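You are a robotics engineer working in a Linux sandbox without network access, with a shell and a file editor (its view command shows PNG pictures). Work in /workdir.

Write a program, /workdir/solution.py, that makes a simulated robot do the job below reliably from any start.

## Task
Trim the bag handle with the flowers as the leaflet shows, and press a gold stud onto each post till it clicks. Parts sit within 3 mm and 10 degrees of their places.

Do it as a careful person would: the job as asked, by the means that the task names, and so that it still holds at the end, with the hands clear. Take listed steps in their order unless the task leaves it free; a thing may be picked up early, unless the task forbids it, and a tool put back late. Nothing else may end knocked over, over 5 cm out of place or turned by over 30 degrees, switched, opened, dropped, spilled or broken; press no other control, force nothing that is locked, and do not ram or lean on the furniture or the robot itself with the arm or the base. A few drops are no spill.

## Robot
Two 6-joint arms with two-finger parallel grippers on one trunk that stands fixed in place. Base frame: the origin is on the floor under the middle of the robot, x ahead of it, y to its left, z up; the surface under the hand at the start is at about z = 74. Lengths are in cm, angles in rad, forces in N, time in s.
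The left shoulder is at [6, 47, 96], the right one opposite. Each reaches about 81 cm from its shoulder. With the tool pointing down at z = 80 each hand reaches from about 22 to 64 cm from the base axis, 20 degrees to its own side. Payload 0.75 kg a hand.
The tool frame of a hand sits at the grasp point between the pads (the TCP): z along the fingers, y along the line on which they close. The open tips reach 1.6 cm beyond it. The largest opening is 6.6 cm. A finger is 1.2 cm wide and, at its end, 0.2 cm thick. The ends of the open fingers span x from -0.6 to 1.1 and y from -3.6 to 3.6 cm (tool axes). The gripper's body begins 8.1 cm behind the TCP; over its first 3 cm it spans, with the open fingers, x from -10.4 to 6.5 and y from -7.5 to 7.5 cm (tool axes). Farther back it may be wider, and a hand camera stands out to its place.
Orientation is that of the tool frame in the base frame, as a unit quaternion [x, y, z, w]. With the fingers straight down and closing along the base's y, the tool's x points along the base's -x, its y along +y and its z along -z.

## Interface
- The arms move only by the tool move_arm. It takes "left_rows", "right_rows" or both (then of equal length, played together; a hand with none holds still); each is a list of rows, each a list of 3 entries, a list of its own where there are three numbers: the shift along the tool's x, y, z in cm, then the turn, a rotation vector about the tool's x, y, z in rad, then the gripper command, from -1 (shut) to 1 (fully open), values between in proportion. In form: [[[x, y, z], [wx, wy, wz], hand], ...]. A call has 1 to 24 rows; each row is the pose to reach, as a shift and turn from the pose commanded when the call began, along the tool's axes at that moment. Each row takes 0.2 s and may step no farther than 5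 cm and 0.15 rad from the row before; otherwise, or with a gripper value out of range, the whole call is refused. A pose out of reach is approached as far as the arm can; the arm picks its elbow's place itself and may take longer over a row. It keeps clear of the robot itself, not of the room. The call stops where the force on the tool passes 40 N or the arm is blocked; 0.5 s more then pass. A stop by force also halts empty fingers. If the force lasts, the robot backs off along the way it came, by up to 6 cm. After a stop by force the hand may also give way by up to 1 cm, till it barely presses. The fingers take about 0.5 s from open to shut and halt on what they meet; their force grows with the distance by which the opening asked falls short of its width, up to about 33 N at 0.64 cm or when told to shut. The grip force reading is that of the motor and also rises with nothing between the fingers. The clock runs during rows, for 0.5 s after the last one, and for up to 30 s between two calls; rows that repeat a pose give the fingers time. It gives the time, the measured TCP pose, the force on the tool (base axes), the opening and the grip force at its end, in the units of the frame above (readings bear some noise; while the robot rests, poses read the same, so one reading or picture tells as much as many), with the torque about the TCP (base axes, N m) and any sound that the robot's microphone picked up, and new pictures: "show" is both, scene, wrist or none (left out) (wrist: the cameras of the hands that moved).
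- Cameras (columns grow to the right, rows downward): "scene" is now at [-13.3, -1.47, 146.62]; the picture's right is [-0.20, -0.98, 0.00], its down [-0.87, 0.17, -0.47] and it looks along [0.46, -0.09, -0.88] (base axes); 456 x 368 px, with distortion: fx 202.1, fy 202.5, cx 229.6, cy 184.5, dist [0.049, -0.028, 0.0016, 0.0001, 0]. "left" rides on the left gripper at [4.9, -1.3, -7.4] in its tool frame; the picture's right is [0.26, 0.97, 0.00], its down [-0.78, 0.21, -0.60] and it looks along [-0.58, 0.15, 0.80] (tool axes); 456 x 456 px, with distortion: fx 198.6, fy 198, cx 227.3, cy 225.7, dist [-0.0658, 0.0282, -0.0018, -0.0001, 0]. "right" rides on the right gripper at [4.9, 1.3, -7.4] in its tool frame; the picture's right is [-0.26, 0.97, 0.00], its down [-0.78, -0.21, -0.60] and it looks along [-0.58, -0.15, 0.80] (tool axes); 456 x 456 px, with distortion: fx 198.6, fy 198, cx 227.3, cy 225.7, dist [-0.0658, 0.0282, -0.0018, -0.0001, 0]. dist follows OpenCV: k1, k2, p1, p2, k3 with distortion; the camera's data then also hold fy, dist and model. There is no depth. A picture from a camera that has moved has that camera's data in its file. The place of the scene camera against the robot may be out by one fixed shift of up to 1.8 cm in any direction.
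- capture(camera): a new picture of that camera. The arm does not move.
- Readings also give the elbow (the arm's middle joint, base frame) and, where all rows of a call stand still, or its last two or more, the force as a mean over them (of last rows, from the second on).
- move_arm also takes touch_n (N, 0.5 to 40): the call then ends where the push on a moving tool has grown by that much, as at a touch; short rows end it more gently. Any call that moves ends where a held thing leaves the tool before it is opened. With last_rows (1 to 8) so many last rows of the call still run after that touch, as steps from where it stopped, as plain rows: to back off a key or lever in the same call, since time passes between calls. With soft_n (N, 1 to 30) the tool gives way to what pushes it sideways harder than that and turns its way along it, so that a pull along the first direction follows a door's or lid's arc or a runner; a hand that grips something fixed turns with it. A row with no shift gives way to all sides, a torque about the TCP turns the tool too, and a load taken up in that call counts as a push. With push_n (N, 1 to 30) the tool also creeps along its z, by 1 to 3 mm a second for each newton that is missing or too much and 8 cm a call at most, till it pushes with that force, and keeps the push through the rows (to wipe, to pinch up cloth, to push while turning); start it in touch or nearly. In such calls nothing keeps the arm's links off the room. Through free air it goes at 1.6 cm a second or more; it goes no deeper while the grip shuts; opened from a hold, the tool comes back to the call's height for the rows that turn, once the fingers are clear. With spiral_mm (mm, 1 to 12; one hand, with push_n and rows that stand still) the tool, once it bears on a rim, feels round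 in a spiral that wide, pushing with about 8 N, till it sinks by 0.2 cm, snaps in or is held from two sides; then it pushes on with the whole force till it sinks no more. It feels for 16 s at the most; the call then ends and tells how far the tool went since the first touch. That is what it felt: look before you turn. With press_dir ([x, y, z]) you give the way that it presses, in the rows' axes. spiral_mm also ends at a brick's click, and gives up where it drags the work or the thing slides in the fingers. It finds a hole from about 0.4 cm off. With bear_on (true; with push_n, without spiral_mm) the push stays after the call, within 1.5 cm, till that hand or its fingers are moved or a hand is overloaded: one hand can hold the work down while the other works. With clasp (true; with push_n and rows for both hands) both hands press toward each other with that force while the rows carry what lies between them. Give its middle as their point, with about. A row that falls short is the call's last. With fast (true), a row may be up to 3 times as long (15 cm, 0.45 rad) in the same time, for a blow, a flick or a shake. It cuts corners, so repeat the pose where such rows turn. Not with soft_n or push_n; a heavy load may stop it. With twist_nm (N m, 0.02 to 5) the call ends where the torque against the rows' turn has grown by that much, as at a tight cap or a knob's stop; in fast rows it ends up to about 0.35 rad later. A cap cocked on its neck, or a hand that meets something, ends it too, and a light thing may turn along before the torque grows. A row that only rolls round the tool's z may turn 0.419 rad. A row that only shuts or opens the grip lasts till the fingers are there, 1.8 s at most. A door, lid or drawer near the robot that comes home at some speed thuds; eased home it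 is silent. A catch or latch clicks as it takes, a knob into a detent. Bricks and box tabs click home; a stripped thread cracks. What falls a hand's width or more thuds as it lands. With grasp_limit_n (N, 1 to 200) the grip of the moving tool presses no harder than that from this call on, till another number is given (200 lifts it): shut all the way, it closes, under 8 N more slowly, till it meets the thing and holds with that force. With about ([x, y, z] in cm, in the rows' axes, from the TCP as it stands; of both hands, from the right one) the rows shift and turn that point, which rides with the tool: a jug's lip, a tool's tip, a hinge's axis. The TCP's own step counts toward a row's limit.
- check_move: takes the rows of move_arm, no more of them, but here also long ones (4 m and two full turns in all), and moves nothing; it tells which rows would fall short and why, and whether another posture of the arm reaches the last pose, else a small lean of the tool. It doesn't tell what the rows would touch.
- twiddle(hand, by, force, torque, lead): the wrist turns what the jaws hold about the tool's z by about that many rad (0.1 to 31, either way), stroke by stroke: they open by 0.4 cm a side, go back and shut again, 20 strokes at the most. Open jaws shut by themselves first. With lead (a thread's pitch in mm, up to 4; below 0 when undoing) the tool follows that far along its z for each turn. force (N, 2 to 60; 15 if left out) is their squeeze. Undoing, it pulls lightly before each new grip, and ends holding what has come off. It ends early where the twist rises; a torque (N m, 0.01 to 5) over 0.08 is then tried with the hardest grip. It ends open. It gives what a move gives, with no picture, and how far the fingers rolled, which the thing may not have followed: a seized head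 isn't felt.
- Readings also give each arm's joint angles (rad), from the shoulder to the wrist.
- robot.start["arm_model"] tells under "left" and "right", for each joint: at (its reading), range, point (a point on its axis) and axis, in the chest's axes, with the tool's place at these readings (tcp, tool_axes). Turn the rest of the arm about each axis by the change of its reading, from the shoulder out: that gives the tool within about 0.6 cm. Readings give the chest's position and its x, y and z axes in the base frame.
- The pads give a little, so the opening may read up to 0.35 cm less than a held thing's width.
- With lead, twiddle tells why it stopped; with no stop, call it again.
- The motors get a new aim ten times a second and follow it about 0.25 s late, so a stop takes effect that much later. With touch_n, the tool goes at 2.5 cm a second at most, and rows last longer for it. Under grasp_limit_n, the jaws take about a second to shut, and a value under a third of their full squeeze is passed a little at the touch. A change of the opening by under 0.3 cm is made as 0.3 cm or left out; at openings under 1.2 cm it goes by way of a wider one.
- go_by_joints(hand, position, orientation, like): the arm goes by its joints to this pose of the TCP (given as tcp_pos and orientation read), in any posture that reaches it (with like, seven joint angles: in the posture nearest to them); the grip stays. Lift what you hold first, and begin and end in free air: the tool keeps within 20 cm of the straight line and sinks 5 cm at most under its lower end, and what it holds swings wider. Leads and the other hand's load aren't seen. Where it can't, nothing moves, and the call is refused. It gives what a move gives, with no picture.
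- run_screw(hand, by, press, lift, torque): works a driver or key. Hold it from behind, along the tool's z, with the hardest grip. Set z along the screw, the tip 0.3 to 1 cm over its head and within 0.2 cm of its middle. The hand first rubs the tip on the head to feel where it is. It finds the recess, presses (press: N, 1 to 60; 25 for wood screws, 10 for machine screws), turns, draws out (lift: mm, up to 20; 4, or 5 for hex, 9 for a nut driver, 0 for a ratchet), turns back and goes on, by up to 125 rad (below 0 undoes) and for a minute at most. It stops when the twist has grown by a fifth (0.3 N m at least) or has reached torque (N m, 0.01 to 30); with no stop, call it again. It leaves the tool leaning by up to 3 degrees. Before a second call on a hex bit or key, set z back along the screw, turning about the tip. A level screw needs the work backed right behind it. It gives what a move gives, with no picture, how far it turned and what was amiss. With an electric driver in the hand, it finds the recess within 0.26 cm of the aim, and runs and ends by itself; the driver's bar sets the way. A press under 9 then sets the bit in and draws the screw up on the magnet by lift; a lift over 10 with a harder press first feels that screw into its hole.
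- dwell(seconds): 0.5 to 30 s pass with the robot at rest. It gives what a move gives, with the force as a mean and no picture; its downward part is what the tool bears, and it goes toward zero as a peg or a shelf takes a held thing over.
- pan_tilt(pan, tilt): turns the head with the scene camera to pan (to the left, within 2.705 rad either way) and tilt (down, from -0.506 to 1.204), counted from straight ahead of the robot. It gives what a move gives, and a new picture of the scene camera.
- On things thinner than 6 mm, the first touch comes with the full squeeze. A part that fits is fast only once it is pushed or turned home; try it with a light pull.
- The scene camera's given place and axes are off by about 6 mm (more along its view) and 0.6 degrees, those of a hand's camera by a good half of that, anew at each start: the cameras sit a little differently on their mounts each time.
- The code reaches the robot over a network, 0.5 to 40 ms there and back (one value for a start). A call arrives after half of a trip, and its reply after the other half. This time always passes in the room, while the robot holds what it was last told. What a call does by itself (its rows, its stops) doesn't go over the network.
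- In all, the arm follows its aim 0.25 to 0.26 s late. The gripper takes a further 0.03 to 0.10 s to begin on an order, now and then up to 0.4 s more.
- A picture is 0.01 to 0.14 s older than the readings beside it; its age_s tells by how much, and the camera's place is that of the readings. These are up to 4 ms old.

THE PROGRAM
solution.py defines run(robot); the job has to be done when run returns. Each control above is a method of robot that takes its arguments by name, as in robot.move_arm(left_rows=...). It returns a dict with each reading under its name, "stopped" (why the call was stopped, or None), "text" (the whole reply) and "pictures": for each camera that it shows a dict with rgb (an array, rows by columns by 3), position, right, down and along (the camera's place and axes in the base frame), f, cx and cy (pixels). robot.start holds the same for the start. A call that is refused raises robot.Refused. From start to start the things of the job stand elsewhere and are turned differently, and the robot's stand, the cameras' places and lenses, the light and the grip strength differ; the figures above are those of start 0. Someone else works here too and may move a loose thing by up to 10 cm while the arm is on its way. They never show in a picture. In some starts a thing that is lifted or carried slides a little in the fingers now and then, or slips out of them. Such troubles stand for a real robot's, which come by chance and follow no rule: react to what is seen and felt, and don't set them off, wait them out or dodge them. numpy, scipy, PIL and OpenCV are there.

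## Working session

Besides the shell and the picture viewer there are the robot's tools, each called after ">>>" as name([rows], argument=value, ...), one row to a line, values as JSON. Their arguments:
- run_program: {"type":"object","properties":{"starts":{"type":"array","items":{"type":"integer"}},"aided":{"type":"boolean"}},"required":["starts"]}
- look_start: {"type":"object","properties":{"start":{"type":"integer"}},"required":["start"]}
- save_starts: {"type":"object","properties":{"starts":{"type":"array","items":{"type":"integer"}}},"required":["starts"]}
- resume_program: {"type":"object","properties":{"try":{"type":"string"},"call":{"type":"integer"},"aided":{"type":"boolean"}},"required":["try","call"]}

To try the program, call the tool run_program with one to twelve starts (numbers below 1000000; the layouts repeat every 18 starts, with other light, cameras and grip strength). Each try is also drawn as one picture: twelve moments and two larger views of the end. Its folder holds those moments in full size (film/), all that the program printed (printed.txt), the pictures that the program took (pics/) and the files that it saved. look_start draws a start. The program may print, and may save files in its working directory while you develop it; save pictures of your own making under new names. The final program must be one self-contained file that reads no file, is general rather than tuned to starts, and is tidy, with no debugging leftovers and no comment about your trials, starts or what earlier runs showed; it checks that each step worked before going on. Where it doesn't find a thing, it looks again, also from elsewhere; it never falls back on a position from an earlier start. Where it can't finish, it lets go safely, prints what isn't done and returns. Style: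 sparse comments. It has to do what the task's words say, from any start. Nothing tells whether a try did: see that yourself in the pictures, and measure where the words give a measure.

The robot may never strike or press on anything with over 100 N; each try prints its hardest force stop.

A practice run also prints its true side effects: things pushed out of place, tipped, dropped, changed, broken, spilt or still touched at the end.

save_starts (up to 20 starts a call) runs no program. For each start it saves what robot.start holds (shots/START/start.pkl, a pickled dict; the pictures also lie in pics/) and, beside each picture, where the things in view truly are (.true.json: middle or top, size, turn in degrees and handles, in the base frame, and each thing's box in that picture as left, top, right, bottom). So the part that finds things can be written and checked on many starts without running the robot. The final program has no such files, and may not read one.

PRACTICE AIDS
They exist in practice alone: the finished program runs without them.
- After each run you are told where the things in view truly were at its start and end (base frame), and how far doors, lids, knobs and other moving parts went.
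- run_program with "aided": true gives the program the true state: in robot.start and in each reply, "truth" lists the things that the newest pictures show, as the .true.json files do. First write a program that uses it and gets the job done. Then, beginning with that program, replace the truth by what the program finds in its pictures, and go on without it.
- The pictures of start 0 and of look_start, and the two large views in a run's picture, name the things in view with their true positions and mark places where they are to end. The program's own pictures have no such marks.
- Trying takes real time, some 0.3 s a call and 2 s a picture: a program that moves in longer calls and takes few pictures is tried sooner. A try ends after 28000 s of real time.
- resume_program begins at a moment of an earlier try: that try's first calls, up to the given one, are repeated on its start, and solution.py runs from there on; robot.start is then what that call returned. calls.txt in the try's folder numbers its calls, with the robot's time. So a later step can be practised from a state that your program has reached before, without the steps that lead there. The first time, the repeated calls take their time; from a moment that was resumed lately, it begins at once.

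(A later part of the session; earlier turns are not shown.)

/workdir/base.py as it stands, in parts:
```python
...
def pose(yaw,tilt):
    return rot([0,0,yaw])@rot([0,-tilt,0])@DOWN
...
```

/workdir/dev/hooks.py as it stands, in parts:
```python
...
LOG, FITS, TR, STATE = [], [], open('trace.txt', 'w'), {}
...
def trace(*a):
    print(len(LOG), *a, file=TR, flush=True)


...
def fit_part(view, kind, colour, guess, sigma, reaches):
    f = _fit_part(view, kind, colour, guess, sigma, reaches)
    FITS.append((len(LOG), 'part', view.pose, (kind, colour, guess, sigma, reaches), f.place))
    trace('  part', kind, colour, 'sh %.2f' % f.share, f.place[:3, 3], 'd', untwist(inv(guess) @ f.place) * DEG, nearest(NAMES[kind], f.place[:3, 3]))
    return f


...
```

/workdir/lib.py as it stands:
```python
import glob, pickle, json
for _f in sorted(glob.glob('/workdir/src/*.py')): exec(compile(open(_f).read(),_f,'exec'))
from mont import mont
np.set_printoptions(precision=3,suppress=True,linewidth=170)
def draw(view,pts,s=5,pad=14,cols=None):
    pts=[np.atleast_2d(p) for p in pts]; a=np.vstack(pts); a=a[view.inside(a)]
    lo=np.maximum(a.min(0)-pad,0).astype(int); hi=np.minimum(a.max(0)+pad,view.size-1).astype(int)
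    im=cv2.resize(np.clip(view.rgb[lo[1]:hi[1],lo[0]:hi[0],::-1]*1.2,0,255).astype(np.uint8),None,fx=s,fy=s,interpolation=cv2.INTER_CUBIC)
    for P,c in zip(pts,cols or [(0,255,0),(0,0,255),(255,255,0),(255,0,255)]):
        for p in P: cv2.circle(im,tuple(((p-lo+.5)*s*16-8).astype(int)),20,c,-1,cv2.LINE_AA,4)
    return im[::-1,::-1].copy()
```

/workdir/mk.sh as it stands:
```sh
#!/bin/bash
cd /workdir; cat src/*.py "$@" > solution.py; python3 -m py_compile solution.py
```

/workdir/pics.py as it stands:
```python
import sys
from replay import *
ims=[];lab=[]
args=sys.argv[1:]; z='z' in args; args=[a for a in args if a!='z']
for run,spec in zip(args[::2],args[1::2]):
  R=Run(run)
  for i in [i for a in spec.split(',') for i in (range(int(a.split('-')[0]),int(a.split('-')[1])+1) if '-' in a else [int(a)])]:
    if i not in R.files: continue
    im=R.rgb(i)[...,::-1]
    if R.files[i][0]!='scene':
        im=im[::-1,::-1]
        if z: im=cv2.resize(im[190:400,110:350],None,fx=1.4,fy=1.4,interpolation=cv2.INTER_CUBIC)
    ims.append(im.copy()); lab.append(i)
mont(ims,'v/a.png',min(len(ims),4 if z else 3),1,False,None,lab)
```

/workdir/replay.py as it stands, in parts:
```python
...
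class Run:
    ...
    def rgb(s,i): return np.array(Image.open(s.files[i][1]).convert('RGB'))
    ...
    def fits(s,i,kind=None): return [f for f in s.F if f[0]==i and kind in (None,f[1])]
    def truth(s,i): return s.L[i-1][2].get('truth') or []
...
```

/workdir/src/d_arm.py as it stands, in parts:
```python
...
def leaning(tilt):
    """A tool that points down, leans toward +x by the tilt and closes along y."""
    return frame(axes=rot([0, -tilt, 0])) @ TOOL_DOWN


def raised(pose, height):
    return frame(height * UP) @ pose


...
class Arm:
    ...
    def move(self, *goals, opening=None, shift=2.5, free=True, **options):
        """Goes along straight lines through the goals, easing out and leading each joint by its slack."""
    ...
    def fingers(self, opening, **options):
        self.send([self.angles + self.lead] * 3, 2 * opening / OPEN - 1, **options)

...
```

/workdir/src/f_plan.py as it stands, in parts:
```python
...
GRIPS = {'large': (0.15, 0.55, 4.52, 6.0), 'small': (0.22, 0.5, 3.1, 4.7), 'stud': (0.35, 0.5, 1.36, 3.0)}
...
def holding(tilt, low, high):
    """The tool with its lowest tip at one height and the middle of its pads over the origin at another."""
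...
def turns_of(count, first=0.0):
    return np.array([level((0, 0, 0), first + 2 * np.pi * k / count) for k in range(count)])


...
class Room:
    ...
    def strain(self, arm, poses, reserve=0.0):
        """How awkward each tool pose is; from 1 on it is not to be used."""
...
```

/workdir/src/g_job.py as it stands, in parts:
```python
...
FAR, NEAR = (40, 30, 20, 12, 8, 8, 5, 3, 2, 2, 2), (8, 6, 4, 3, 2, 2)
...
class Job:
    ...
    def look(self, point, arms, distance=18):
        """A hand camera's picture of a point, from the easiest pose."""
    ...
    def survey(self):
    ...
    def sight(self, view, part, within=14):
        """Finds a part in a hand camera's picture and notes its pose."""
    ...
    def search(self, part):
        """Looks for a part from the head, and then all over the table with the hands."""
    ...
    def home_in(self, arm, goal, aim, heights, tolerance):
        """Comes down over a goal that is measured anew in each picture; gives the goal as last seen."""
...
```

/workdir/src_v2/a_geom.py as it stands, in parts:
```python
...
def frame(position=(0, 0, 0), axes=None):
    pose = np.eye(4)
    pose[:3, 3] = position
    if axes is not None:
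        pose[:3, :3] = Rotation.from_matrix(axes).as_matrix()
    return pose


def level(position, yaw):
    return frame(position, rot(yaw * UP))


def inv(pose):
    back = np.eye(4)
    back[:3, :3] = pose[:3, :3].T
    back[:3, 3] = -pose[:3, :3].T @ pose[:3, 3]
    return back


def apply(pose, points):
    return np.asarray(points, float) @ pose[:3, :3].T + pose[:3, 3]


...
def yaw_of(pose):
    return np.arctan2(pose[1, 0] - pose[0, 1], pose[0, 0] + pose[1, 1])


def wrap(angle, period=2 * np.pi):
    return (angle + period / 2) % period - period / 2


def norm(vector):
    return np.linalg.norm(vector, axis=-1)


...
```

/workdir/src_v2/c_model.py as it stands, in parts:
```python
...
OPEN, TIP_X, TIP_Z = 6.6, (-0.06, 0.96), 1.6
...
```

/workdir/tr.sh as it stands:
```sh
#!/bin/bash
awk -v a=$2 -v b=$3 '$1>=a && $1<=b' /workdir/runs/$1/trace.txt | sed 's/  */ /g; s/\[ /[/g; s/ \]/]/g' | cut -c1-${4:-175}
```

View /workdir/v/a.png

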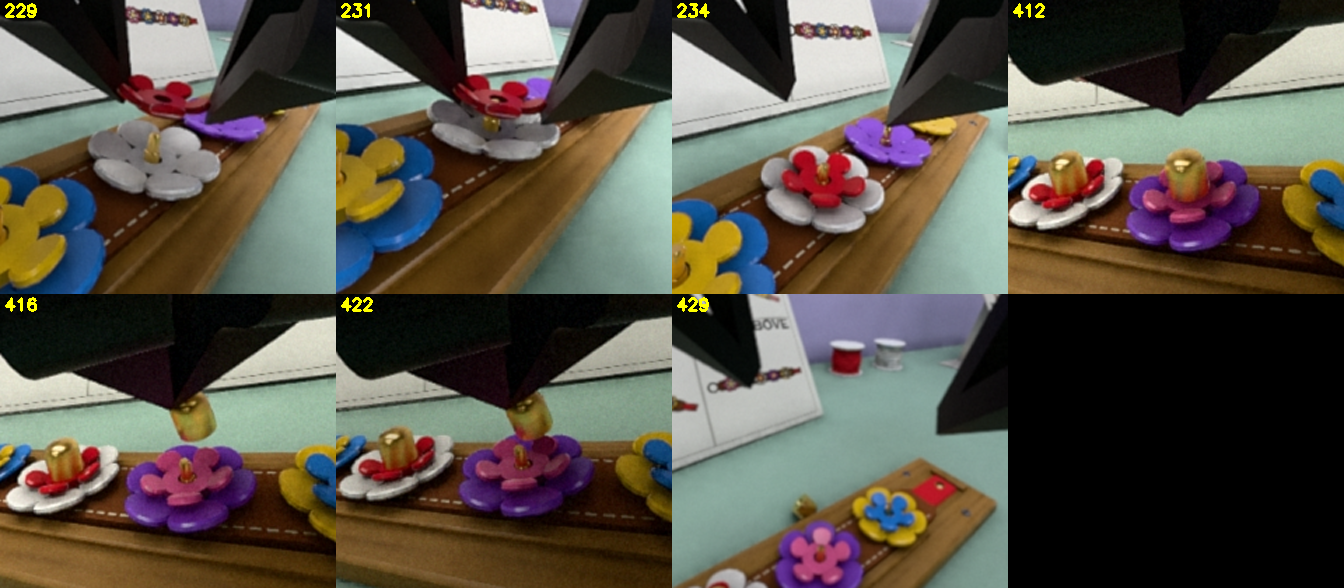

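```bash
cd /workdir && cat > t_sum.py <<'E'
import sys,re
for run in sys.argv[1:]:
    out=[];tilt=None;last=None;rel=[];part=None
    for l in open(f'runs/{run}/trace.txt'):
        m=re.search(r'choose (\w)\w+ tilt (\S+)',l)
        if m: tilt=m.group(1).upper()+m.group(2)[1:] if m.group(2)[0]=='0' else m.group(1).upper()+m.group(2)
        if 'THREAD' in l: rel=[]
        m=re.search(r'rel \[(.*)\]',l)
        if m: rel.append([float(x) for x in m.group(1).split()])
        m=re.search(r'part (\w+) (\w+) sh (\S+).* d \[(.*)\] T\(.* y(-?\d+) t',l)
        if m: last=m
        if 'is_seated' in l:
            per=60 if last.group(1)=='large' else 72
            out.append('%s %+d z%.2f n%d'%(tilt,(int(last.group(5))+90+per/2)%per-per/2,rel[-1][2],len(rel)))
        if 'is_pressed' in l: out.append('%s S z%.2f n%d %s'%(tilt,rel[-1][2],len(rel),l.split()[-1][0]))
    print(run[4:],' | '.join(out))
E
python3 t_sum.py 019_start{0,2,3,4,7,9}; python3 - <<'E'
from replay import *
R=Run('019_start9')
for i in range(404,417):
    r=R.L[i-1][2]; n=[k for k in R.L[i-1][1] if 'rows' in k]
    side=n[0][:-5]
    t=[(x['centre'],x['tilt']) for x in R.truth(i) if x['name']=='press stud' and abs(x['centre'][1]-1)<3]
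    y=[(x['yaw']) for x in R.truth(i) if x['name']=='small flower' and abs(x['centre'][1]-1)<3]
    print(i,side,r[side+'_tcp_pos'],r[side+'_wrist_force'],r[side+'_joint angles'][1],t,y)
R=Run('019_start2')
for i in range(225,234):
    r=R.L[i-1][2]; side='left'
    print(i,side,r[side+'_tcp_pos'],r[side+'_wrist_force'],r[side+'_joint angles'][1],r[side+'_joint angles'][3])
E
```

```text
start0 L.30 +0 z0.32 n9 | L.30 +0 z0.44 n17 | L.40 +0 z0.53 n7 | R.56 +0 z0.46 n7 | R.30 +0 z0.43 n8 | L.30 +0 z0.81 n8 | L.40 +0 z0.74 n10 | L.50 +1 z0.52 n8 | R.40 +0 z0.81 n10 | R.20 -1 z0.74 n7 | L.30 S z1.03 n7 T | L.40 S z0.92 n9 T | L.50 S z0.85 n7 T | R.40 S z0.92 n7 T | R.20 S z0.76 n10 T
start2 L.20 +1 z0.45 n11 | L.30 +0 z0.44 n8 | L.50 +0 z0.36 n10 | L.68 +1 z0.49 n11 | R.56 +2 z0.53 n8 | L.30 +0 z0.67 n10 | L.40 +1 z0.59 n10 | L.74 +8 z1.00 n20
start3 L.30 +0 z0.46 n10 | L.20 +0 z0.54 n10 | L.30 +0 z0.12 n7 | L.50 -1 z0.55 n11 | L.68 -1 z0.56 n9 | L.30 +0 z0.92 n7 | L.30 -2 z0.64 n7 | L.40 -1 z0.76 n10 | L.50 -4 z0.72 n8
start4 L.62 +0 z0.30 n9 | R.56 +0 z0.53 n7 | R.62 +0 z0.62 n9 | R.50 +1 z0.29 n9 | R.62 -1 z0.37 n10 | L.56 -1 z0.60 n9 | R.62 +0 z0.51 n9 | R.40 +0 z0.62 n8 | R.40 -3 z0.61 n8 | R.30 +0 z0.59 n7 | L.62 S z0.91 n22 T | L.80 S z0.85 n21 T | R.40 S z0.91 n9 T | R.30 S z0.85 n8 T | R.40 S z0.82 n8 T
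start7 L-0.00 +0 z0.55 n10 | L.10 +0 z0.34 n10 | L.30 +1 z0.55 n8 | R.40 +0 z0.44 n7 | R.20 +0 z0.10 n7 | L.10 +0 z0.58 n7 | L.20 -1 z0.61 n7 | L.50 -1 z0.79 n15 | R.30 +0 z0.60 n7
start9 L.20 +1 z0.30 n8 | L.40 +0 z0.53 n8 | L.50 +0 z0.56 n10 | L.68 +0 z0.57 n10 | R.56 +0 z0.57 n10 | L.30 +1 z0.76 n7 | L.40 +1 z0.74 n8 | L.56 -1 z0.98 n10 | L.68 -4 z0.64 n9 | R.56 +2 z0.59 n8 | L.30 S z1.06 n10 T | L.40 S z0.82 n8 T | L.50 S z0.88 n10 T | R.80 S z1.09 n13 F
404 right [59.12, 1.17, 80.94] [6.3, 7.0, -3.2] 1.084 [([59.4, 1.7, 79.1], 3)] [-94.0]
405 right [59.0, 1.34, 80.03] [-3.3, -3.6, 0.9] 1.105 [([59.3, 1.8, 78.2], 3)] [-94.0]
406 right [59.11, 1.06, 79.85] [-4.4, -4.6, 1.1] 1.107 [([59.4, 1.5, 78.0], 3)] [-94.0]
407 right [59.41, 1.05, 79.17] [-2.4, -3.0, 4.0] 1.127 [([59.7, 1.5, 77.3], 3)] [-94.0]
408 right [59.45, 1.05, 79.11] [-1.5, -2.2, 6.2] 1.129 [([59.7, 1.5, 77.3], 5)] [-94.0]
409 right [59.18, 1.08, 78.69] [-3.0, -3.6, 1.2] 1.133 [([59.6, 1.5, 77.0], 0)] [-94.0]
410 right [58.96, 1.07, 80.84] [1.7, 2.5, -2.5] 1.086 [([59.6, 1.5, 77.0], 0)] [-94.0]
411 right [58.89, 1.01, 80.85] [0.9, 1.5, -2.6] 1.084 [([59.6, 1.5, 77.0], 0)] [-94.0]
412 right [59.34, 0.81, 81.23] [6.8, 6.4, -2.3] 1.065 [([59.6, 1.5, 77.0], 0)] [-94.0]
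413 right [59.05, 0.97, 80.35] [-3.6, -4.7, 1.7] 1.077 [([59.6, 1.5, 77.0], 0)] [-94.0]
414 right [58.68, 1.46, 79.56] [-4.0, -2.7, 2.0] 1.094 [([59.6, 1.5, 77.0], 7)] [-95.0]
415 right [58.7, 1.34, 80.49] [4.8, 5.5, -3.4] 1.073 [([59.6, 1.4, 78.0], 11)] [-95.0]
416 right [59.1, 0.85, 80.97] [3.7, 4.0, -2.8] 1.063 [([60.0, 0.9, 78.5], 12)] [-95.0]
225 left [59.1, 7.46, 78.97] [3.3, -1.8, -1.1] 0.974 1.098
226 left [59.17, 7.44, 78.34] [2.5, -0.9, 1.1] 0.986 1.1
227 left [59.18, 7.44, 78.31] [-4.1, 2.8, 2.2] 0.986 1.098
228 left [59.22, 7.39, 79.67] [0.8, -0.8, -3.3] 0.965 1.089
229 left [59.41, 7.28, 79.41] [2.6, -0.6, -0.1] 0.972 1.089
230 left [59.15, 7.45, 78.92] [-2.9, 1.7, 1.3] 0.977 1.089
231 left [59.26, 7.36, 78.22] [0.8, -0.1, 0.9] 0.991 1.094
232 left [59.28, 7.49, 78.06] [-2.8, 0.7, 3.2] 0.993 1.094
233 left [59.49, 7.64, 78.15] [-2.1, 1.6, 3.2] 0.995 1.091
```

```bash
cd /workdir && python3 - <<'E'
from replay import *
R=Run('019_start9')
for i in range(411,426):
    r=R.L[i-1][2]; side='right'
    T=frame(r[side+'_tcp_pos'],Rotation.from_quat(r[side+'_orientation']).as_matrix())
    t=[(x['centre'],x['tilt']) for x in R.truth(i) if x['name']=='press stud' and abs(x['centre'][1]-1)<3]
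    print(i,r['right_opening'],r['right_gripper_force'],'tilt %.2f'%np.arccos(-T[2,2]),t, apply(inv(T),t[0][0]) if t else '')
ims=[]
for i in (413,414,415,416):
    im=R.rgb(i)[::-1,::-1,::-1] if i in R.files else None
    if im is not None: ims.append(cv2.resize(np.clip(im[215:335,170:290]*1.8,0,255).astype(np.uint8),None,fx=4,fy=4,interpolation=cv2.INTER_CUBIC))
cv2.imwrite('v/a.png',np.hstack(ims))
E
```

```text
411 0.0 23.7 tilt 0.77 [([59.6, 1.5, 77.0], 0)] [ 2.012 -0.397  3.371]
412 0.0 22.5 tilt 0.82 [([59.6, 1.5, 77.0], 0)] [ 2.74  -0.013  3.306]
413 0.0 22.7 tilt 0.82 [([59.6, 1.5, 77.0], 0)] [ 1.947 -0.161  2.827]
414 0.0 24.1 tilt 0.83 [([59.6, 1.5, 77.0], 7)] [ 1.261 -0.668  2.316]
415 0.0 24.5 tilt 0.83 [([59.6, 1.4, 78.0], 11)] [ 1.219 -0.634  2.264]
416 0.0 24.4 tilt 0.82 [([60.0, 0.9, 78.5], 12)] [ 1.187 -0.635  2.259]
417 0.0 24.3 tilt 0.83 [([60.1, 0.8, 77.9], 13)] [ 1.201 -0.618  2.318]
418 0.0 24.5 tilt 0.83 [([60.1, 0.9, 77.7], 14)] [ 1.113 -0.655  2.296]
419 0.0 23.7 tilt 0.81 [([60.0, 0.7, 77.0], 18)] [ 1.125 -0.693  2.291]
420 0.0 24.2 tilt 0.81 [([59.9, 0.8, 77.9], 16)] [ 1.132 -0.717  2.316]
421 0.0 24.0 tilt 0.82 [([60.0, 0.8, 78.3], 16)] [ 1.161 -0.619  2.281]
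422 0.0 24.1 tilt 0.83 [([60.0, 1.1, 77.9], 16)] [ 1.155 -0.568  2.298]
423 0.0 23.9 tilt 0.82 [([60.1, 0.9, 77.9], 15)] [ 1.137 -0.669  2.314]
424 0.0 24.1 tilt 0.82 [([60.1, 0.8, 77.2], 17)] [ 1.091 -0.698  2.302]
425 0.0 24.2 tilt 0.82 [([60.1, 0.9, 78.1], 16)] [ 1.106 -0.696  2.302]
```

View /workdir/v/a.png

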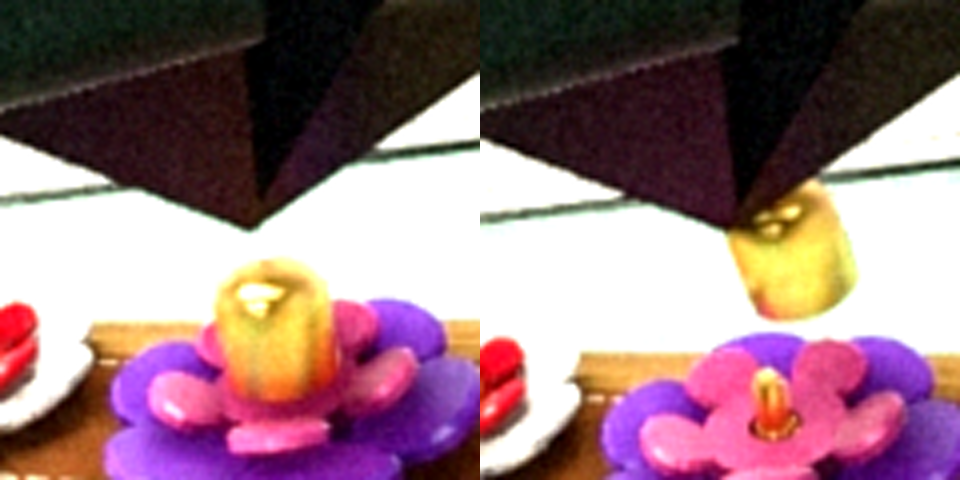

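```bash
cd /workdir && cat > t_inhand.py <<'E'
import sys
from replay import *
for run in sys.argv[1:]:
    R=Run(run); out=[]
    for i,(n,kw,r) in enumerate(R.L):
        if 'grasp_limit_n' in kw and r and kw['grasp_limit_n']<100:
            side='left' if 'left_rows' in kw else 'right'
            def rel(j):
                f=R.fits(j,'part')
                if not f: return None
                r=R.L[j-1][2]; T=frame(r[side+'_tcp_pos'],Rotation.from_quat(r[side+'_orientation']).as_matrix())
                kind=f[-1][3][0]; P=inv(f[-1][4])@T
                tilt=np.arcsin(-P[2,0]); Q=P@inv(leaning(tilt)); yaw=yaw_of(Q)
                per=np.pi/3 if kind=='large' else np.pi/5
                nom=holding(tilt,*GRIPS[kind][:2])
                d=(inv(level((0,0,0),yaw))@P-nom)[:3,3]
                return kind,tilt,np.degrees(wrap(yaw-(0 if kind=='large' else np.pi/10),per)),d,np.degrees(Q[2,1])
            a,b=rel(i),rel(i+3)
            if a and a[0]=='small':
                out.append('%d t%.2f o%.2f y%+.0f %s -> '%(i+1,a[1],r[side+'_opening'],a[2],a[3].round(2))+('t%.2f y%+.0f r%+.0f %s'%(b[1],b[2],b[4],b[3].round(2)) if b and r[side+'_opening']>2.6 else ''))
    print(run); print('\n'.join(out))
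E
python3 t_inhand.py 019_start2 019_start3 019_start9 | sed 's/  */ /g'
```

```text
019_start2
137 t-0.15 o3.13 y+1 [ 0.09 0.08 -0.05] -> t-0.14 y+0 r-0 [-0.06 0.18 -0.16]
152 t0.31 o3.11 y+0 [-0.03 0.09 -0.05] -> t0.31 y+0 r-1 [-0.02 -0.1 0. ]
172 t0.11 o3.09 y-0 [-0.01 0. 0.02] -> t0.11 y-1 r-1 [0.07 0.2 0.05]
192 t0.41 o3.09 y+0 [ 0.13 -0.05 0.06] -> t0.40 y+2 r+0 [ 0.02 -0.27 0.14]
212 t0.74 o3.11 y-0 [ 0.05 -0.01 -0.03] -> t0.71 y+2 r+0 [-0.1 -0.33 -0.37]
019_start3
138 t0.56 o2.39 y+0 [ 0.02 0.07 -0.03] -> 
148 t0.56 o0.39 y-1 [ 0.05 -0.1 -0.03] -> 
158 t0.19 o3.09 y-0 [ 0.03 -0.06 0.01] -> t0.18 y-1 r-1 [ 0.01 0.19 -0.03]
172 t0.29 o3.09 y+0 [-0.01 -0.01 0.05] -> t0.30 y-0 r-0 [-0.01 0.26 0.01]
191 t0.10 o3.09 y-0 [-0.02 -0.04 0.02] -> t0.10 y+0 r-0 [ 0.01 -0.01 0.22]
205 t0.30 o3.09 y-0 [-0.09 0.01 -0.05] -> t0.31 y-0 r+0 [-0.01 0.13 0.07]
222 t0.41 o3.09 y+0 [ 0.07 -0.03 -0.02] -> t0.40 y-1 r+0 [ 0.04 0.15 -0.16]
241 t0.73 o2.39 y+0 [-0.1 -0.02 0.09] -> 
250 t0.69 o0.00 y-1 [ 0.03 0.04 -0. ] -> 
261 t0.20 o3.12 y-0 [-0.03 0.05 -0.02] -> t0.20 y-0 r-1 [-0.05 -0.01 -0.03]
275 t0.50 o3.09 y+0 [0.07 0.03 0.01] -> t0.49 y+0 r+0 [ 0.01 0.15 -0.08]
295 t0.01 o3.12 y+0 [-0.05 0.06 -0.09] -> t0.01 y-2 r-1 [-0.05 0.13 0.08]
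309 t0.67 o0.00 y-0 [-0.09 -0.07 0.1 ] -> 
319 t0.29 o3.09 y+0 [-0.06 0.04 -0.01] -> t0.29 y+0 r+0 [-0.04 -0.02 0.06]
332 t0.68 o0.00 y-0 [ 0. 0.1 -0.07] -> 
340 t0.68 o0.00 y-0 [-0.14 -0.01 -0.13] -> 
350 t0.11 o3.09 y-0 [ 0.04 -0.03 -0.06] -> t0.10 y-1 r-1 [ 0.05 0.17 -0.07]
368 t0.63 o0.00 y+0 [ 0.13 -0.01 0.05] -> 
019_start9
168 t-0.01 o3.11 y+0 [-0.07 0.08 0.06] -> t-0.00 y-0 r+0 [-0.08 0.13 0.02]
182 t0.30 o3.10 y+0 [-0.03 -0.05 0.04] -> t0.30 y-1 r-1 [0.02 0.22 0.05]
199 t0.11 o3.11 y-0 [-0.04 0.1 -0.14] -> t0.10 y-0 r-1 [-0.06 0.04 -0.16]
214 t0.40 o3.10 y+0 [-0.06 -0.13 0.01] -> t0.37 y-1 r-1 [0.09 0.12 0.02]
233 t0.56 o3.11 y+0 [ 0.01 -0.08 -0. ] -> t0.55 y+0 r-0 [-0.07 0.14 -0.01]
253 t0.40 o3.11 y-0 [ 0.09 0.07 -0.01] -> t0.40 y+1 r-1 [0.08 0.17 0.05]
267 t0.68 o3.10 y-0 [-0.02 -0.04 -0.09] -> t0.67 y-1 r-0 [ 0.08 0.07 -0.09]
286 t0.10 o3.11 y+0 [ 0.04 0.09 -0.08] -> t0.09 y-1 r-0 [ 0.11 0. -0.08]
300 t0.55 o3.10 y+0 [ 0.03 -0.09 -0.14] -> t0.54 y-0 r-1 [-0.08 0.15 -0.1 ]
```

```bash
cd /workdir && cat > dev/grips.py <<'E'


def _run(robot):
    job = Job(robot)
    job.survey()
    part, arm = job.flowers[7], job.arms[0]
    job.sight(job.look(part.pose[:3, 3], [arm], 10), part)
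    tilt = 0.7

    def truth():
        t = min([x for x in STATE['spy'].truth if x['name'] == 'small flower'], key=lambda x: norm(np.array(x['centre'][:2]) - part.pose[:2, 3]))
        return np.array([*(np.array(t['centre']) - arm.pose[:3, 3]), t['yaw'] - np.degrees(yaw_of(arm.pose @ inv(leaning(tilt)))), t['tilt']])
    arm.grip = 2 * 4.7 / OPEN - 1
    for name, options, low in (('notch', ((np.pi / 10, 0), (-np.pi / 10, 0)), 0.05), ('petal', ((0, 0.42), (np.pi / 5, -0.42)), 0.1)):
        for spin, dx in options:
            for err in ((0, 0, 0), (0.2, 0, 0.15), (-0.2, 0, 0.15), (0, 0.15, 0.3)):
                tools = turns_of(5, spin) @ frame((dx + err[0], err[1], err[2])) @ holding(tilt, low, 0.5)
                tool = tools[job.room.strain(arm, part.pose @ tools).argmin()]

                def aim(view, first):
                    if first:
                        old = part.pose
                        job.sight(view, part, 4)
                        part.pose = min(part.pose @ turns_of(5), key=lambda p: abs(yaw_of(inv(old) @ p)))
                    part.pose = fit_part(view, 'small', part.colour, part.pose, [.3] * 3 + [.04, .04, .1], NEAR).place
                    return part.pose @ tool
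                try:
                    job.home_in(arm, part.pose @ tool, aim, [3.5, 1.2, 0], 0.12)
                    at, before = arm.pose, truth()
                    arm.fingers(0, grasp_limit_n=20)
                    o = arm.opening
                    arm.move(raised(at, 0.4), shift=0.7, free=False, show='wrist')
                    print(name, '%.1f' % spin, err, 'open %.2f %.2f' % (o, arm.opening), (truth() - before).round(1))
                    arm.move(at, shift=0.7, free=False)
                except Snag as e:
                    print(name, spin, err, e)
                arm.fingers(4.7)
                arm.move(raised(arm.pose, 2), free=False)
E
./mk.sh dev/hooks.py dev/grips.py
```

```text
(no output)
```

>>> run_program(starts=[0,3], aided=true)

```text
start 0: the program ran to its end; ended at 243 s after 146 calls; force stops 0; side effects: none; picture: runs/020_start0/film.png
truly, at the start (base frame, cm): large flower middle [39.5, 27.3, 75.8], turned -39.0 degrees; large flower middle [31.6, 31.3, 75.8], turned -90.0 degrees; large flower middle [39.5, 19.3, 75.8], turned -22.0 degrees; large flower middle [31.4, 15.3, 75.8], turned -56.0 degrees; large flower middle [31.5, 23.3, 75.8], turned -73.0 degrees; small flower middle [40.3, -17.3, 75.8], turned -69.0 degrees; small flower middle [47.2, -20.2, 75.8], turned -18.0 degrees; small flower middle [39.9, -10.8, 75.8], turned -86.0 degrees; small flower middle [46.7, -13.6, 75.8], turned -35.0 degrees; small flower middle [40.8, -23.9, 75.8], turned -52.0 degrees; press stud middle [34.9, -2.8, 74.7], turned 52.0 degrees; press stud middle [33.7, -34.1, 74.7], turned 134.0 degrees; press stud middle [41.7, 1.9, 74.7], turned 91.0 degrees; press stud middle [60.6, 32.9, 74.7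], turned -60.0 degrees; press stud middle [47.9, 8.4, 74.7], turned 30.0 degrees; small peg board middle [43.6, -17.1, 75.0], turned -86.0 degrees
truly, at the end (base frame, cm): large flower middle [39.5, 27.3, 75.8], turned -39.0 degrees; large flower middle [31.6, 31.3, 75.8], turned -90.0 degrees; large flower middle [39.5, 19.3, 75.8], turned -22.0 degrees; large flower middle [31.4, 15.3, 75.8], turned -56.0 degrees; large flower middle [31.5, 23.3, 75.8], turned -73.0 degrees; small flower middle [39.6, -15.4, 75.8], turned -69.0 degrees; small flower middle [46.4, -18.4, 75.8], turned -19.0 degrees; small flower middle [39.5, -8.6, 75.8], turned -22.0 degrees; small flower middle [46.2, -11.9, 75.8], turned -36.0 degrees; small flower middle [39.7, -21.9, 75.8], turned -54.0 degrees; press stud middle [34.9, -2.8, 74.7], turned 52.0 degrees; press stud middle [33.7, -34.1, 74.7], turned 134.0 degrees; small peg board middle [42.9, -15.2, 75.0], turned -89.0 degrees; bag handle middle [54.5, 2.0, 75.9], turned -90.0 degrees; large peg board middle [35.5, 23.3, 75.0], turned -90.0 degrees; letter c stamp middle [42.4, -48.7, 76.0], turned -90.0 degrees
notch 0.3 (0, 0, 0) open 3.11 3.11 [-0.  -0.  -0.  -0.7  0. ]
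notch 0.3 (0.2, 0, 0.15) open 3.11 3.11 [-0.1  0.1 -0.1  0.3  0. ]
notch 0.3 (-0.2, 0, 0.15) open 1.70 0.00 [ 0.5  1.2 -0.5  5.7  0. ]
notch 0.3 (0, 0.15, 0.3) open 1.78 1.78 [ 0.6  0.8 -0.2  7.1  0. ]
notch -0.3 (0, 0, 0) open 3.11 3.11 [-0.1 -0.1  0.   1.6  0. ]
notch -0.3 (0.2, 0, 0.15) open 3.15 3.15 [-0.2  0.   0.1 -2.9  0. ]
notch -0.3 (-0.2, 0, 0.15) open 3.11 3.11 [-0.3 -0.   0.  -1.9  0. ]
notch -0.3141592653589793 (0, 0.15, 0.3) the left arm was stopped
petal 0.0 (0, 0, 0) open 3.18 3.18 [-0.1  0.1 -0.  -0.9  1. ]
petal 0.0 (0.2, 0, 0.15) open 3.15 3.15 [-0.1 -0.1 -0.  -0.8  0. ]
petal 0.0 (-0.2, 0, 0.15) open 3.22 3.22 [-0.3 -0.  -0.1 -2.1  0. ]
petal 0.0 (0, 0.15, 0.3) open 3.18 3.18 [ 0.  -0.   0.   1.1  0. ]
petal 0.6 (0, 0, 0) open 3.18 3.18 [-0.1 -0.  -0.  -0.4  0. ]
petal 0.6 (0.2, 0, 0.15) open 3.18 3.18 [-0.  -0.  -0.1 -1.   0. ]
petal 0.6 (-0.2, 0, 0.15) open 3.22 3.22 [-0.1 -0.  -0.  -1.2  0. ]
petal 0.6 (0, 0.15, 0.3) open 0.07 0.07 [  0.4   0.2  -0.1 -22.4   0. ]
calls 146 cpu 12

start 3: the program ran to its end; ended at 241 s after 138 calls; force stops 0; side effects: none; picture: runs/020_start3/film.png
truly, at the start (base frame, cm): large flower middle [48.7, 36.3, 75.8], turned -37.0 degrees; large flower middle [40.6, 40.1, 75.8], turned -88.0 degrees; large flower middle [48.9, 28.3, 75.8], turned -20.0 degrees; large flower middle [41.1, 24.1, 75.8], turned -54.0 degrees; large flower middle [40.8, 32.1, 75.8], turned -71.0 degrees; small flower middle [43.3, -8.8, 75.8], turned -88.0 degrees; small flower middle [48.9, -13.6, 75.8], turned -37.0 degrees; small flower middle [44.9, -2.4, 75.8], turned -105.0 degrees; small flower middle [50.5, -7.2, 75.8], turned -54.0 degrees; small flower middle [41.6, -15.2, 75.8], turned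 -71.0 degrees; press stud middle [35.7, 51.8, 74.7], turned 16.0 degrees; press stud middle [34.9, 20.8, 74.7], turned 18.0 degrees; press stud middle [47.2, 5.0, 74.7], turned 19.0 degrees; press stud middle [36.0, -24.3, 74.7], turned -42.0 degrees; press stud middle [33.7, 32.8, 74.7], turned -49.0 degrees; large peg board middle [44.8, 32.2, 75.0], turned -88.0 degrees
truly, at the end (base frame, cm): large flower middle [48.7, 36.3, 75.8], turned -37.0 degrees; large flower middle [40.6, 40.1, 75.8], turned -88.0 degrees; large flower middle [48.9, 28.3, 75.8], turned -20.0 degrees; large flower middle [41.1, 24.1, 75.8], turned -54.0 degrees; large flower middle [40.8, 32.1, 75.8], turned -71.0 degrees; small flower middle [42.6, -12.9, 75.8], turned -88.0 degrees; small flower middle [48.3, -17.5, 75.8], turned -35.0 degrees; small flower middle [46.7, -3.0, 74.6], turned -55.0 degrees; small flower middle [49.8, -11.1, 75.8], turned -53.0 degrees; small flower middle [41.0, -19.2, 75.8], turned -69.0 degrees; press stud middle [47.1, 5.7, 74.7], turned 19.0 degrees; press stud middle [36.0, -24.3, 74.7], turned -42.0 degrees; bag handle middle [59.5, 12.0, 75.9], turned -90.0 degrees; small peg board middle [45.8, -13.5, 75.0], turned -104.0 degrees; large peg board middle [44.8, 32.2, 75.0], turned -88.0 degrees; leaflet middle [77.4, 11.4, 87.3], turned -80.0 degrees
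notch 0.3 (0, 0, 0) open 3.12 3.12 [-0.  -0.   0.   0.6  0. ]
notch 0.3 (0.2, 0, 0.15) open 3.12 3.12 [0.  0.  0.  0.3 0. ]
notch 0.3141592653589793 (-0.2, 0, 0.15) the left arm was stopped
notch 0.3 (0, 0.15, 0.3) open 0.00 0.00 [ 0.9  2.  -0.9 34.7  0. ]
notch -0.3141592653589793 (0, 0, 0) a pose is out of reach
notch -0.3 (0.2, 0, 0.15) open 3.09 3.09 [-0.1 -0.  -0.  -0.7  1. ]
notch -0.3 (-0.2, 0, 0.15) open 0.00 0.00 [-0.4 -2.4  0.5 14.8 15. ]
notch -0.3 (0, 0.15, 0.3) open 0.00 0.00 [ 0.4  0.   0.3 -0.2  0. ]
petal 0.0 (0, 0, 0) open 0.00 0.00 [-0.5 -0.4  0.  -0.6  0. ]
petal 0.0 (0.2, 0, 0.15) open 0.00 0.00 [ 0.1 -0.  -0.2 -0.1  0. ]
petal 0.0 (-0.2, 0, 0.15) open 0.00 0.00 [ 0.  -0.  -0.2  0.1  0. ]
petal 0.0 (0, 0.15, 0.3) open 0.00 0.00 [ 0.  -0.1 -0.2 -0.3  0. ]
petal 0.6283185307179586 (0, 0, 0) something is in the way
petal 0.6283185307179586 (0.2, 0, 0.15) something is in the way
petal 0.6283185307179586 (-0.2, 0, 0.15) something is in the way
petal 0.6283185307179586 (0, 0.15, 0.3) something is in the way
calls 138 cpu 12
```

```bash
cd /workdir && ./tr.sh 019_start7 18 19 150; ./tr.sh 019_start7 229 240 150 | grep -v "RECOV"; ./tr.sh 019_start4 86 91 130 | grep -v "hndl"; ./tr.sh 019_start4 141 146 130; python3 pics.py 019_start7 19,229,233,234,235,236
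```

```text
18 part large pink sh 0.62 [48.69 13.91 80.33] d [-0.04 -0.01 0.07 -0.59 0.97 0.04] T(48.7 13.5 80.4 y-30 t0)
18 hndl 0 [61, 6, 0, 0, 0, 0, 0] [49.25 13.68 75.38] d [0.09 0.43 0.21 -0.69 0.27 0.15] rel [-0.27 -0.82 4.91 -0.31 -0.21 -0.33]
18 hndl 0 [63, 6, 0, 0, 0, 0, 0] [49.25 13.68 75.38] d [0.09 1.83 0.22 -0.72 0.28 0.14] rel [-0.27 -0.82 4.91 -0.28 -0.21 -0.33]
18 hndl 0 [61, 6, 0, 0, 0, 0, 0] [49.25 13.68 75.38] d [0.09 -0.97 0.21 -0.65 0.3 0.15] rel [-0.28 -0.82 4.92 -0.35 -0.24 -0.33]
18 STUDY_HANDLE
19 hndl 0 [73, 88, 5, 5, 3, 0, 0] [48.88 13.67 75.25] d [-0.53 -0.74 -0.1 -1.9 -0.32 4.04] rel [-0.28 -1.03 12.17 4.56 -2.54 -4.24]
19 hndl 0 [7, 80, 0, 0, 0, 0, 0] [46.09 13.47 75.32] d [-0.33 -1.53 -0.03 -0.07 -0.14 4.04] rel [-0.31 2.16 12.13 2.73 -2.72 -4.19]
19 hndl 0 [72, 88, 5, 5, 3, 0, 0] [48.88 13.67 75.24] d [-0.53 -2.74 -0.11 -1.85 -0.35 4.03] rel [-0.28 -1.02 12.17 4.51 -2.5 -4.23]
19 hndl 0 [72, 88, 5, 5, 3, 0, 0] [48.88 13.67 75.25] d [1.47 -0.74 -0.1 -1.92 -0.3 4.04] rel [-0.28 -1.03 12.16 4.58 -2.55 -4.24]
19 hndl 0 [1, 81, 0, 0, 0, 0, 0] [46.06 13.96 75.25] d [1.17 -1.56 -0.1 0. -0.46 3.98] rel [0.25 2.16 12.2 2.66 -2.4 -4.13]
19 hndl 0 [73, 88, 5, 5, 3, 0, 0] [48.88 13.67 75.25] d [1.47 -2.74 -0.1 -1.89 -0.33 4.04] rel [-0.28 -1.03 12.17 4.55 -2.52 -4.23]
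19 hndl 0 [55, 72, 0, 0, 0, 0, 0] [49.07 11.16 75.21] d [-0.02 -0.55 -0.14 -1.22 -0.58 3.97] rel [-2.74 -0.91 12.24 3.88 -2.27 -4.15]
19 hndl 0 [1, 70, 0, 0, 0, 0, 0] [46.27 10.97 75.28] d [0.16 -1.35 -0.07 0.04 -0.44 3.97] rel [-2.75 2.17 12.19 2.62 -2.42 -4.12]
19 hndl 0 [55, 72, 0, 0, 0, 0, 0] [49.07 11.15 75.21] d [-0.02 -2.55 -0.14 -1.16 -0.61 3.96] rel [-2.73 -0.9 12.25 3.82 -2.24 -4.14]
19 SNAG the handle is lost from sight
19 RECOVER
19 THREAD the large pink flower 0
229 part small blue sh 0.84 [34.4 -25.48 79.26] d [0.11 -0.03 -0.01 0.39 -0.02 0.12] T(34.4 -25.2 79.3 y-48 t1)
229 opening 3.1
229 THREAD the small blue flower 4
230 !! move_arm stopped in row 7 (right hand): the held thing left the tool; the commanded pose is now the measured one []
231 SNAG the right arm was stopped
232 TAKE the small blue flower 4
232 choose right tilt 0.20 strain 0.15 [49.43 -9.73 75.62]
233 part small blue sh 0.49 [43.19 -18.37 73.86] d [0.37 -0.14 -1.54 0.24 0.87 -0.4] T(43.1 -17.8 73.9 y169 t160)
233 SEARCH the small blue flower
236 part small blue sh 0.48 [43.24 -18.54 74.26] d [0.61 -0.21 -1.14 0.18 0.42 0.49] T(43.1 -17.8 73.9 y169 t160)
238 part small blue sh 0.32 [42.85 -15.03 75.25] d [0.23 -0.1 -0.15 0.94 -0.61 0.3] T(43.1 -17.8 73.9 y169 t160)
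86 part large purple sh 0.55 [59.4 -13.63 77.26] d [-0.03 -0.01 0.02 -0.12 0.14 0.18] T(59.4 -13.8 77.3 y-90 t0)
87 !! move_arm stopped in row 4 (right hand): the held thing left the tool; the commanded pose is now the measured one []
88 SNAG the right arm was stopped
88 RECOVER
90 TAKE the large purple flower 3
90 choose right tilt 0.30 strain 1.46 [59.43 -13.66 75.48]
91 part large purple sh 0.88 [59.86 -13.48 75.24] d [0.19 0.22 -0.16 -0.41 -0.66 0.76] T(59.5 -13.7 75.4 y-90 t0)
91 choose right tilt 0.50 strain 2.23 [59.43 -13.66 75.48]
142 part small white sh 0.93 [45.04 -4.71 73.64] d [2.04 -0.21 -1.76 1.52 -0.54 0.68] T(45.1 -4.1 74.0 y-17 t0)
142 choose left tilt 0.62 strain 0.61 [59.26 3.18 75.71]
143 part small white sh 0.00 [45.04 -4.71 73.64] d [0. -0. -0. 0. 0. -0.] T(51.9 -2.6 74.0 y-23 t0)
143 SNAG the small white flower is lost from sight
143 RECOVER
144 TAKE the small white flower 0
144 choose left tilt 0.56 strain 0.73 [59.26 3.18 75.71]
145 part small white sh 0.85 [52.05 -3.27 74.13] d [1.94 0.31 -1.27 1.12 0.81 2.9] T(51.9 -2.6 74.0 y-23 t0)
145 SNAG the small white flower has moved
145 RECOVER
145 TAKE the small white flower 0
145 choose left tilt 0.62 strain 0.77 [59.26 3.18 75.71]
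146 part small white sh 0.95 [52.08 -2.75 73.67] d [1.57 -0.28 -1.73 1.29 -0.93 0.47] T(51.9 -2.6 74.0 y-23 t0)
146 choose left tilt 0.56 strain 0.81 [59.26 3.18 75.71]
```

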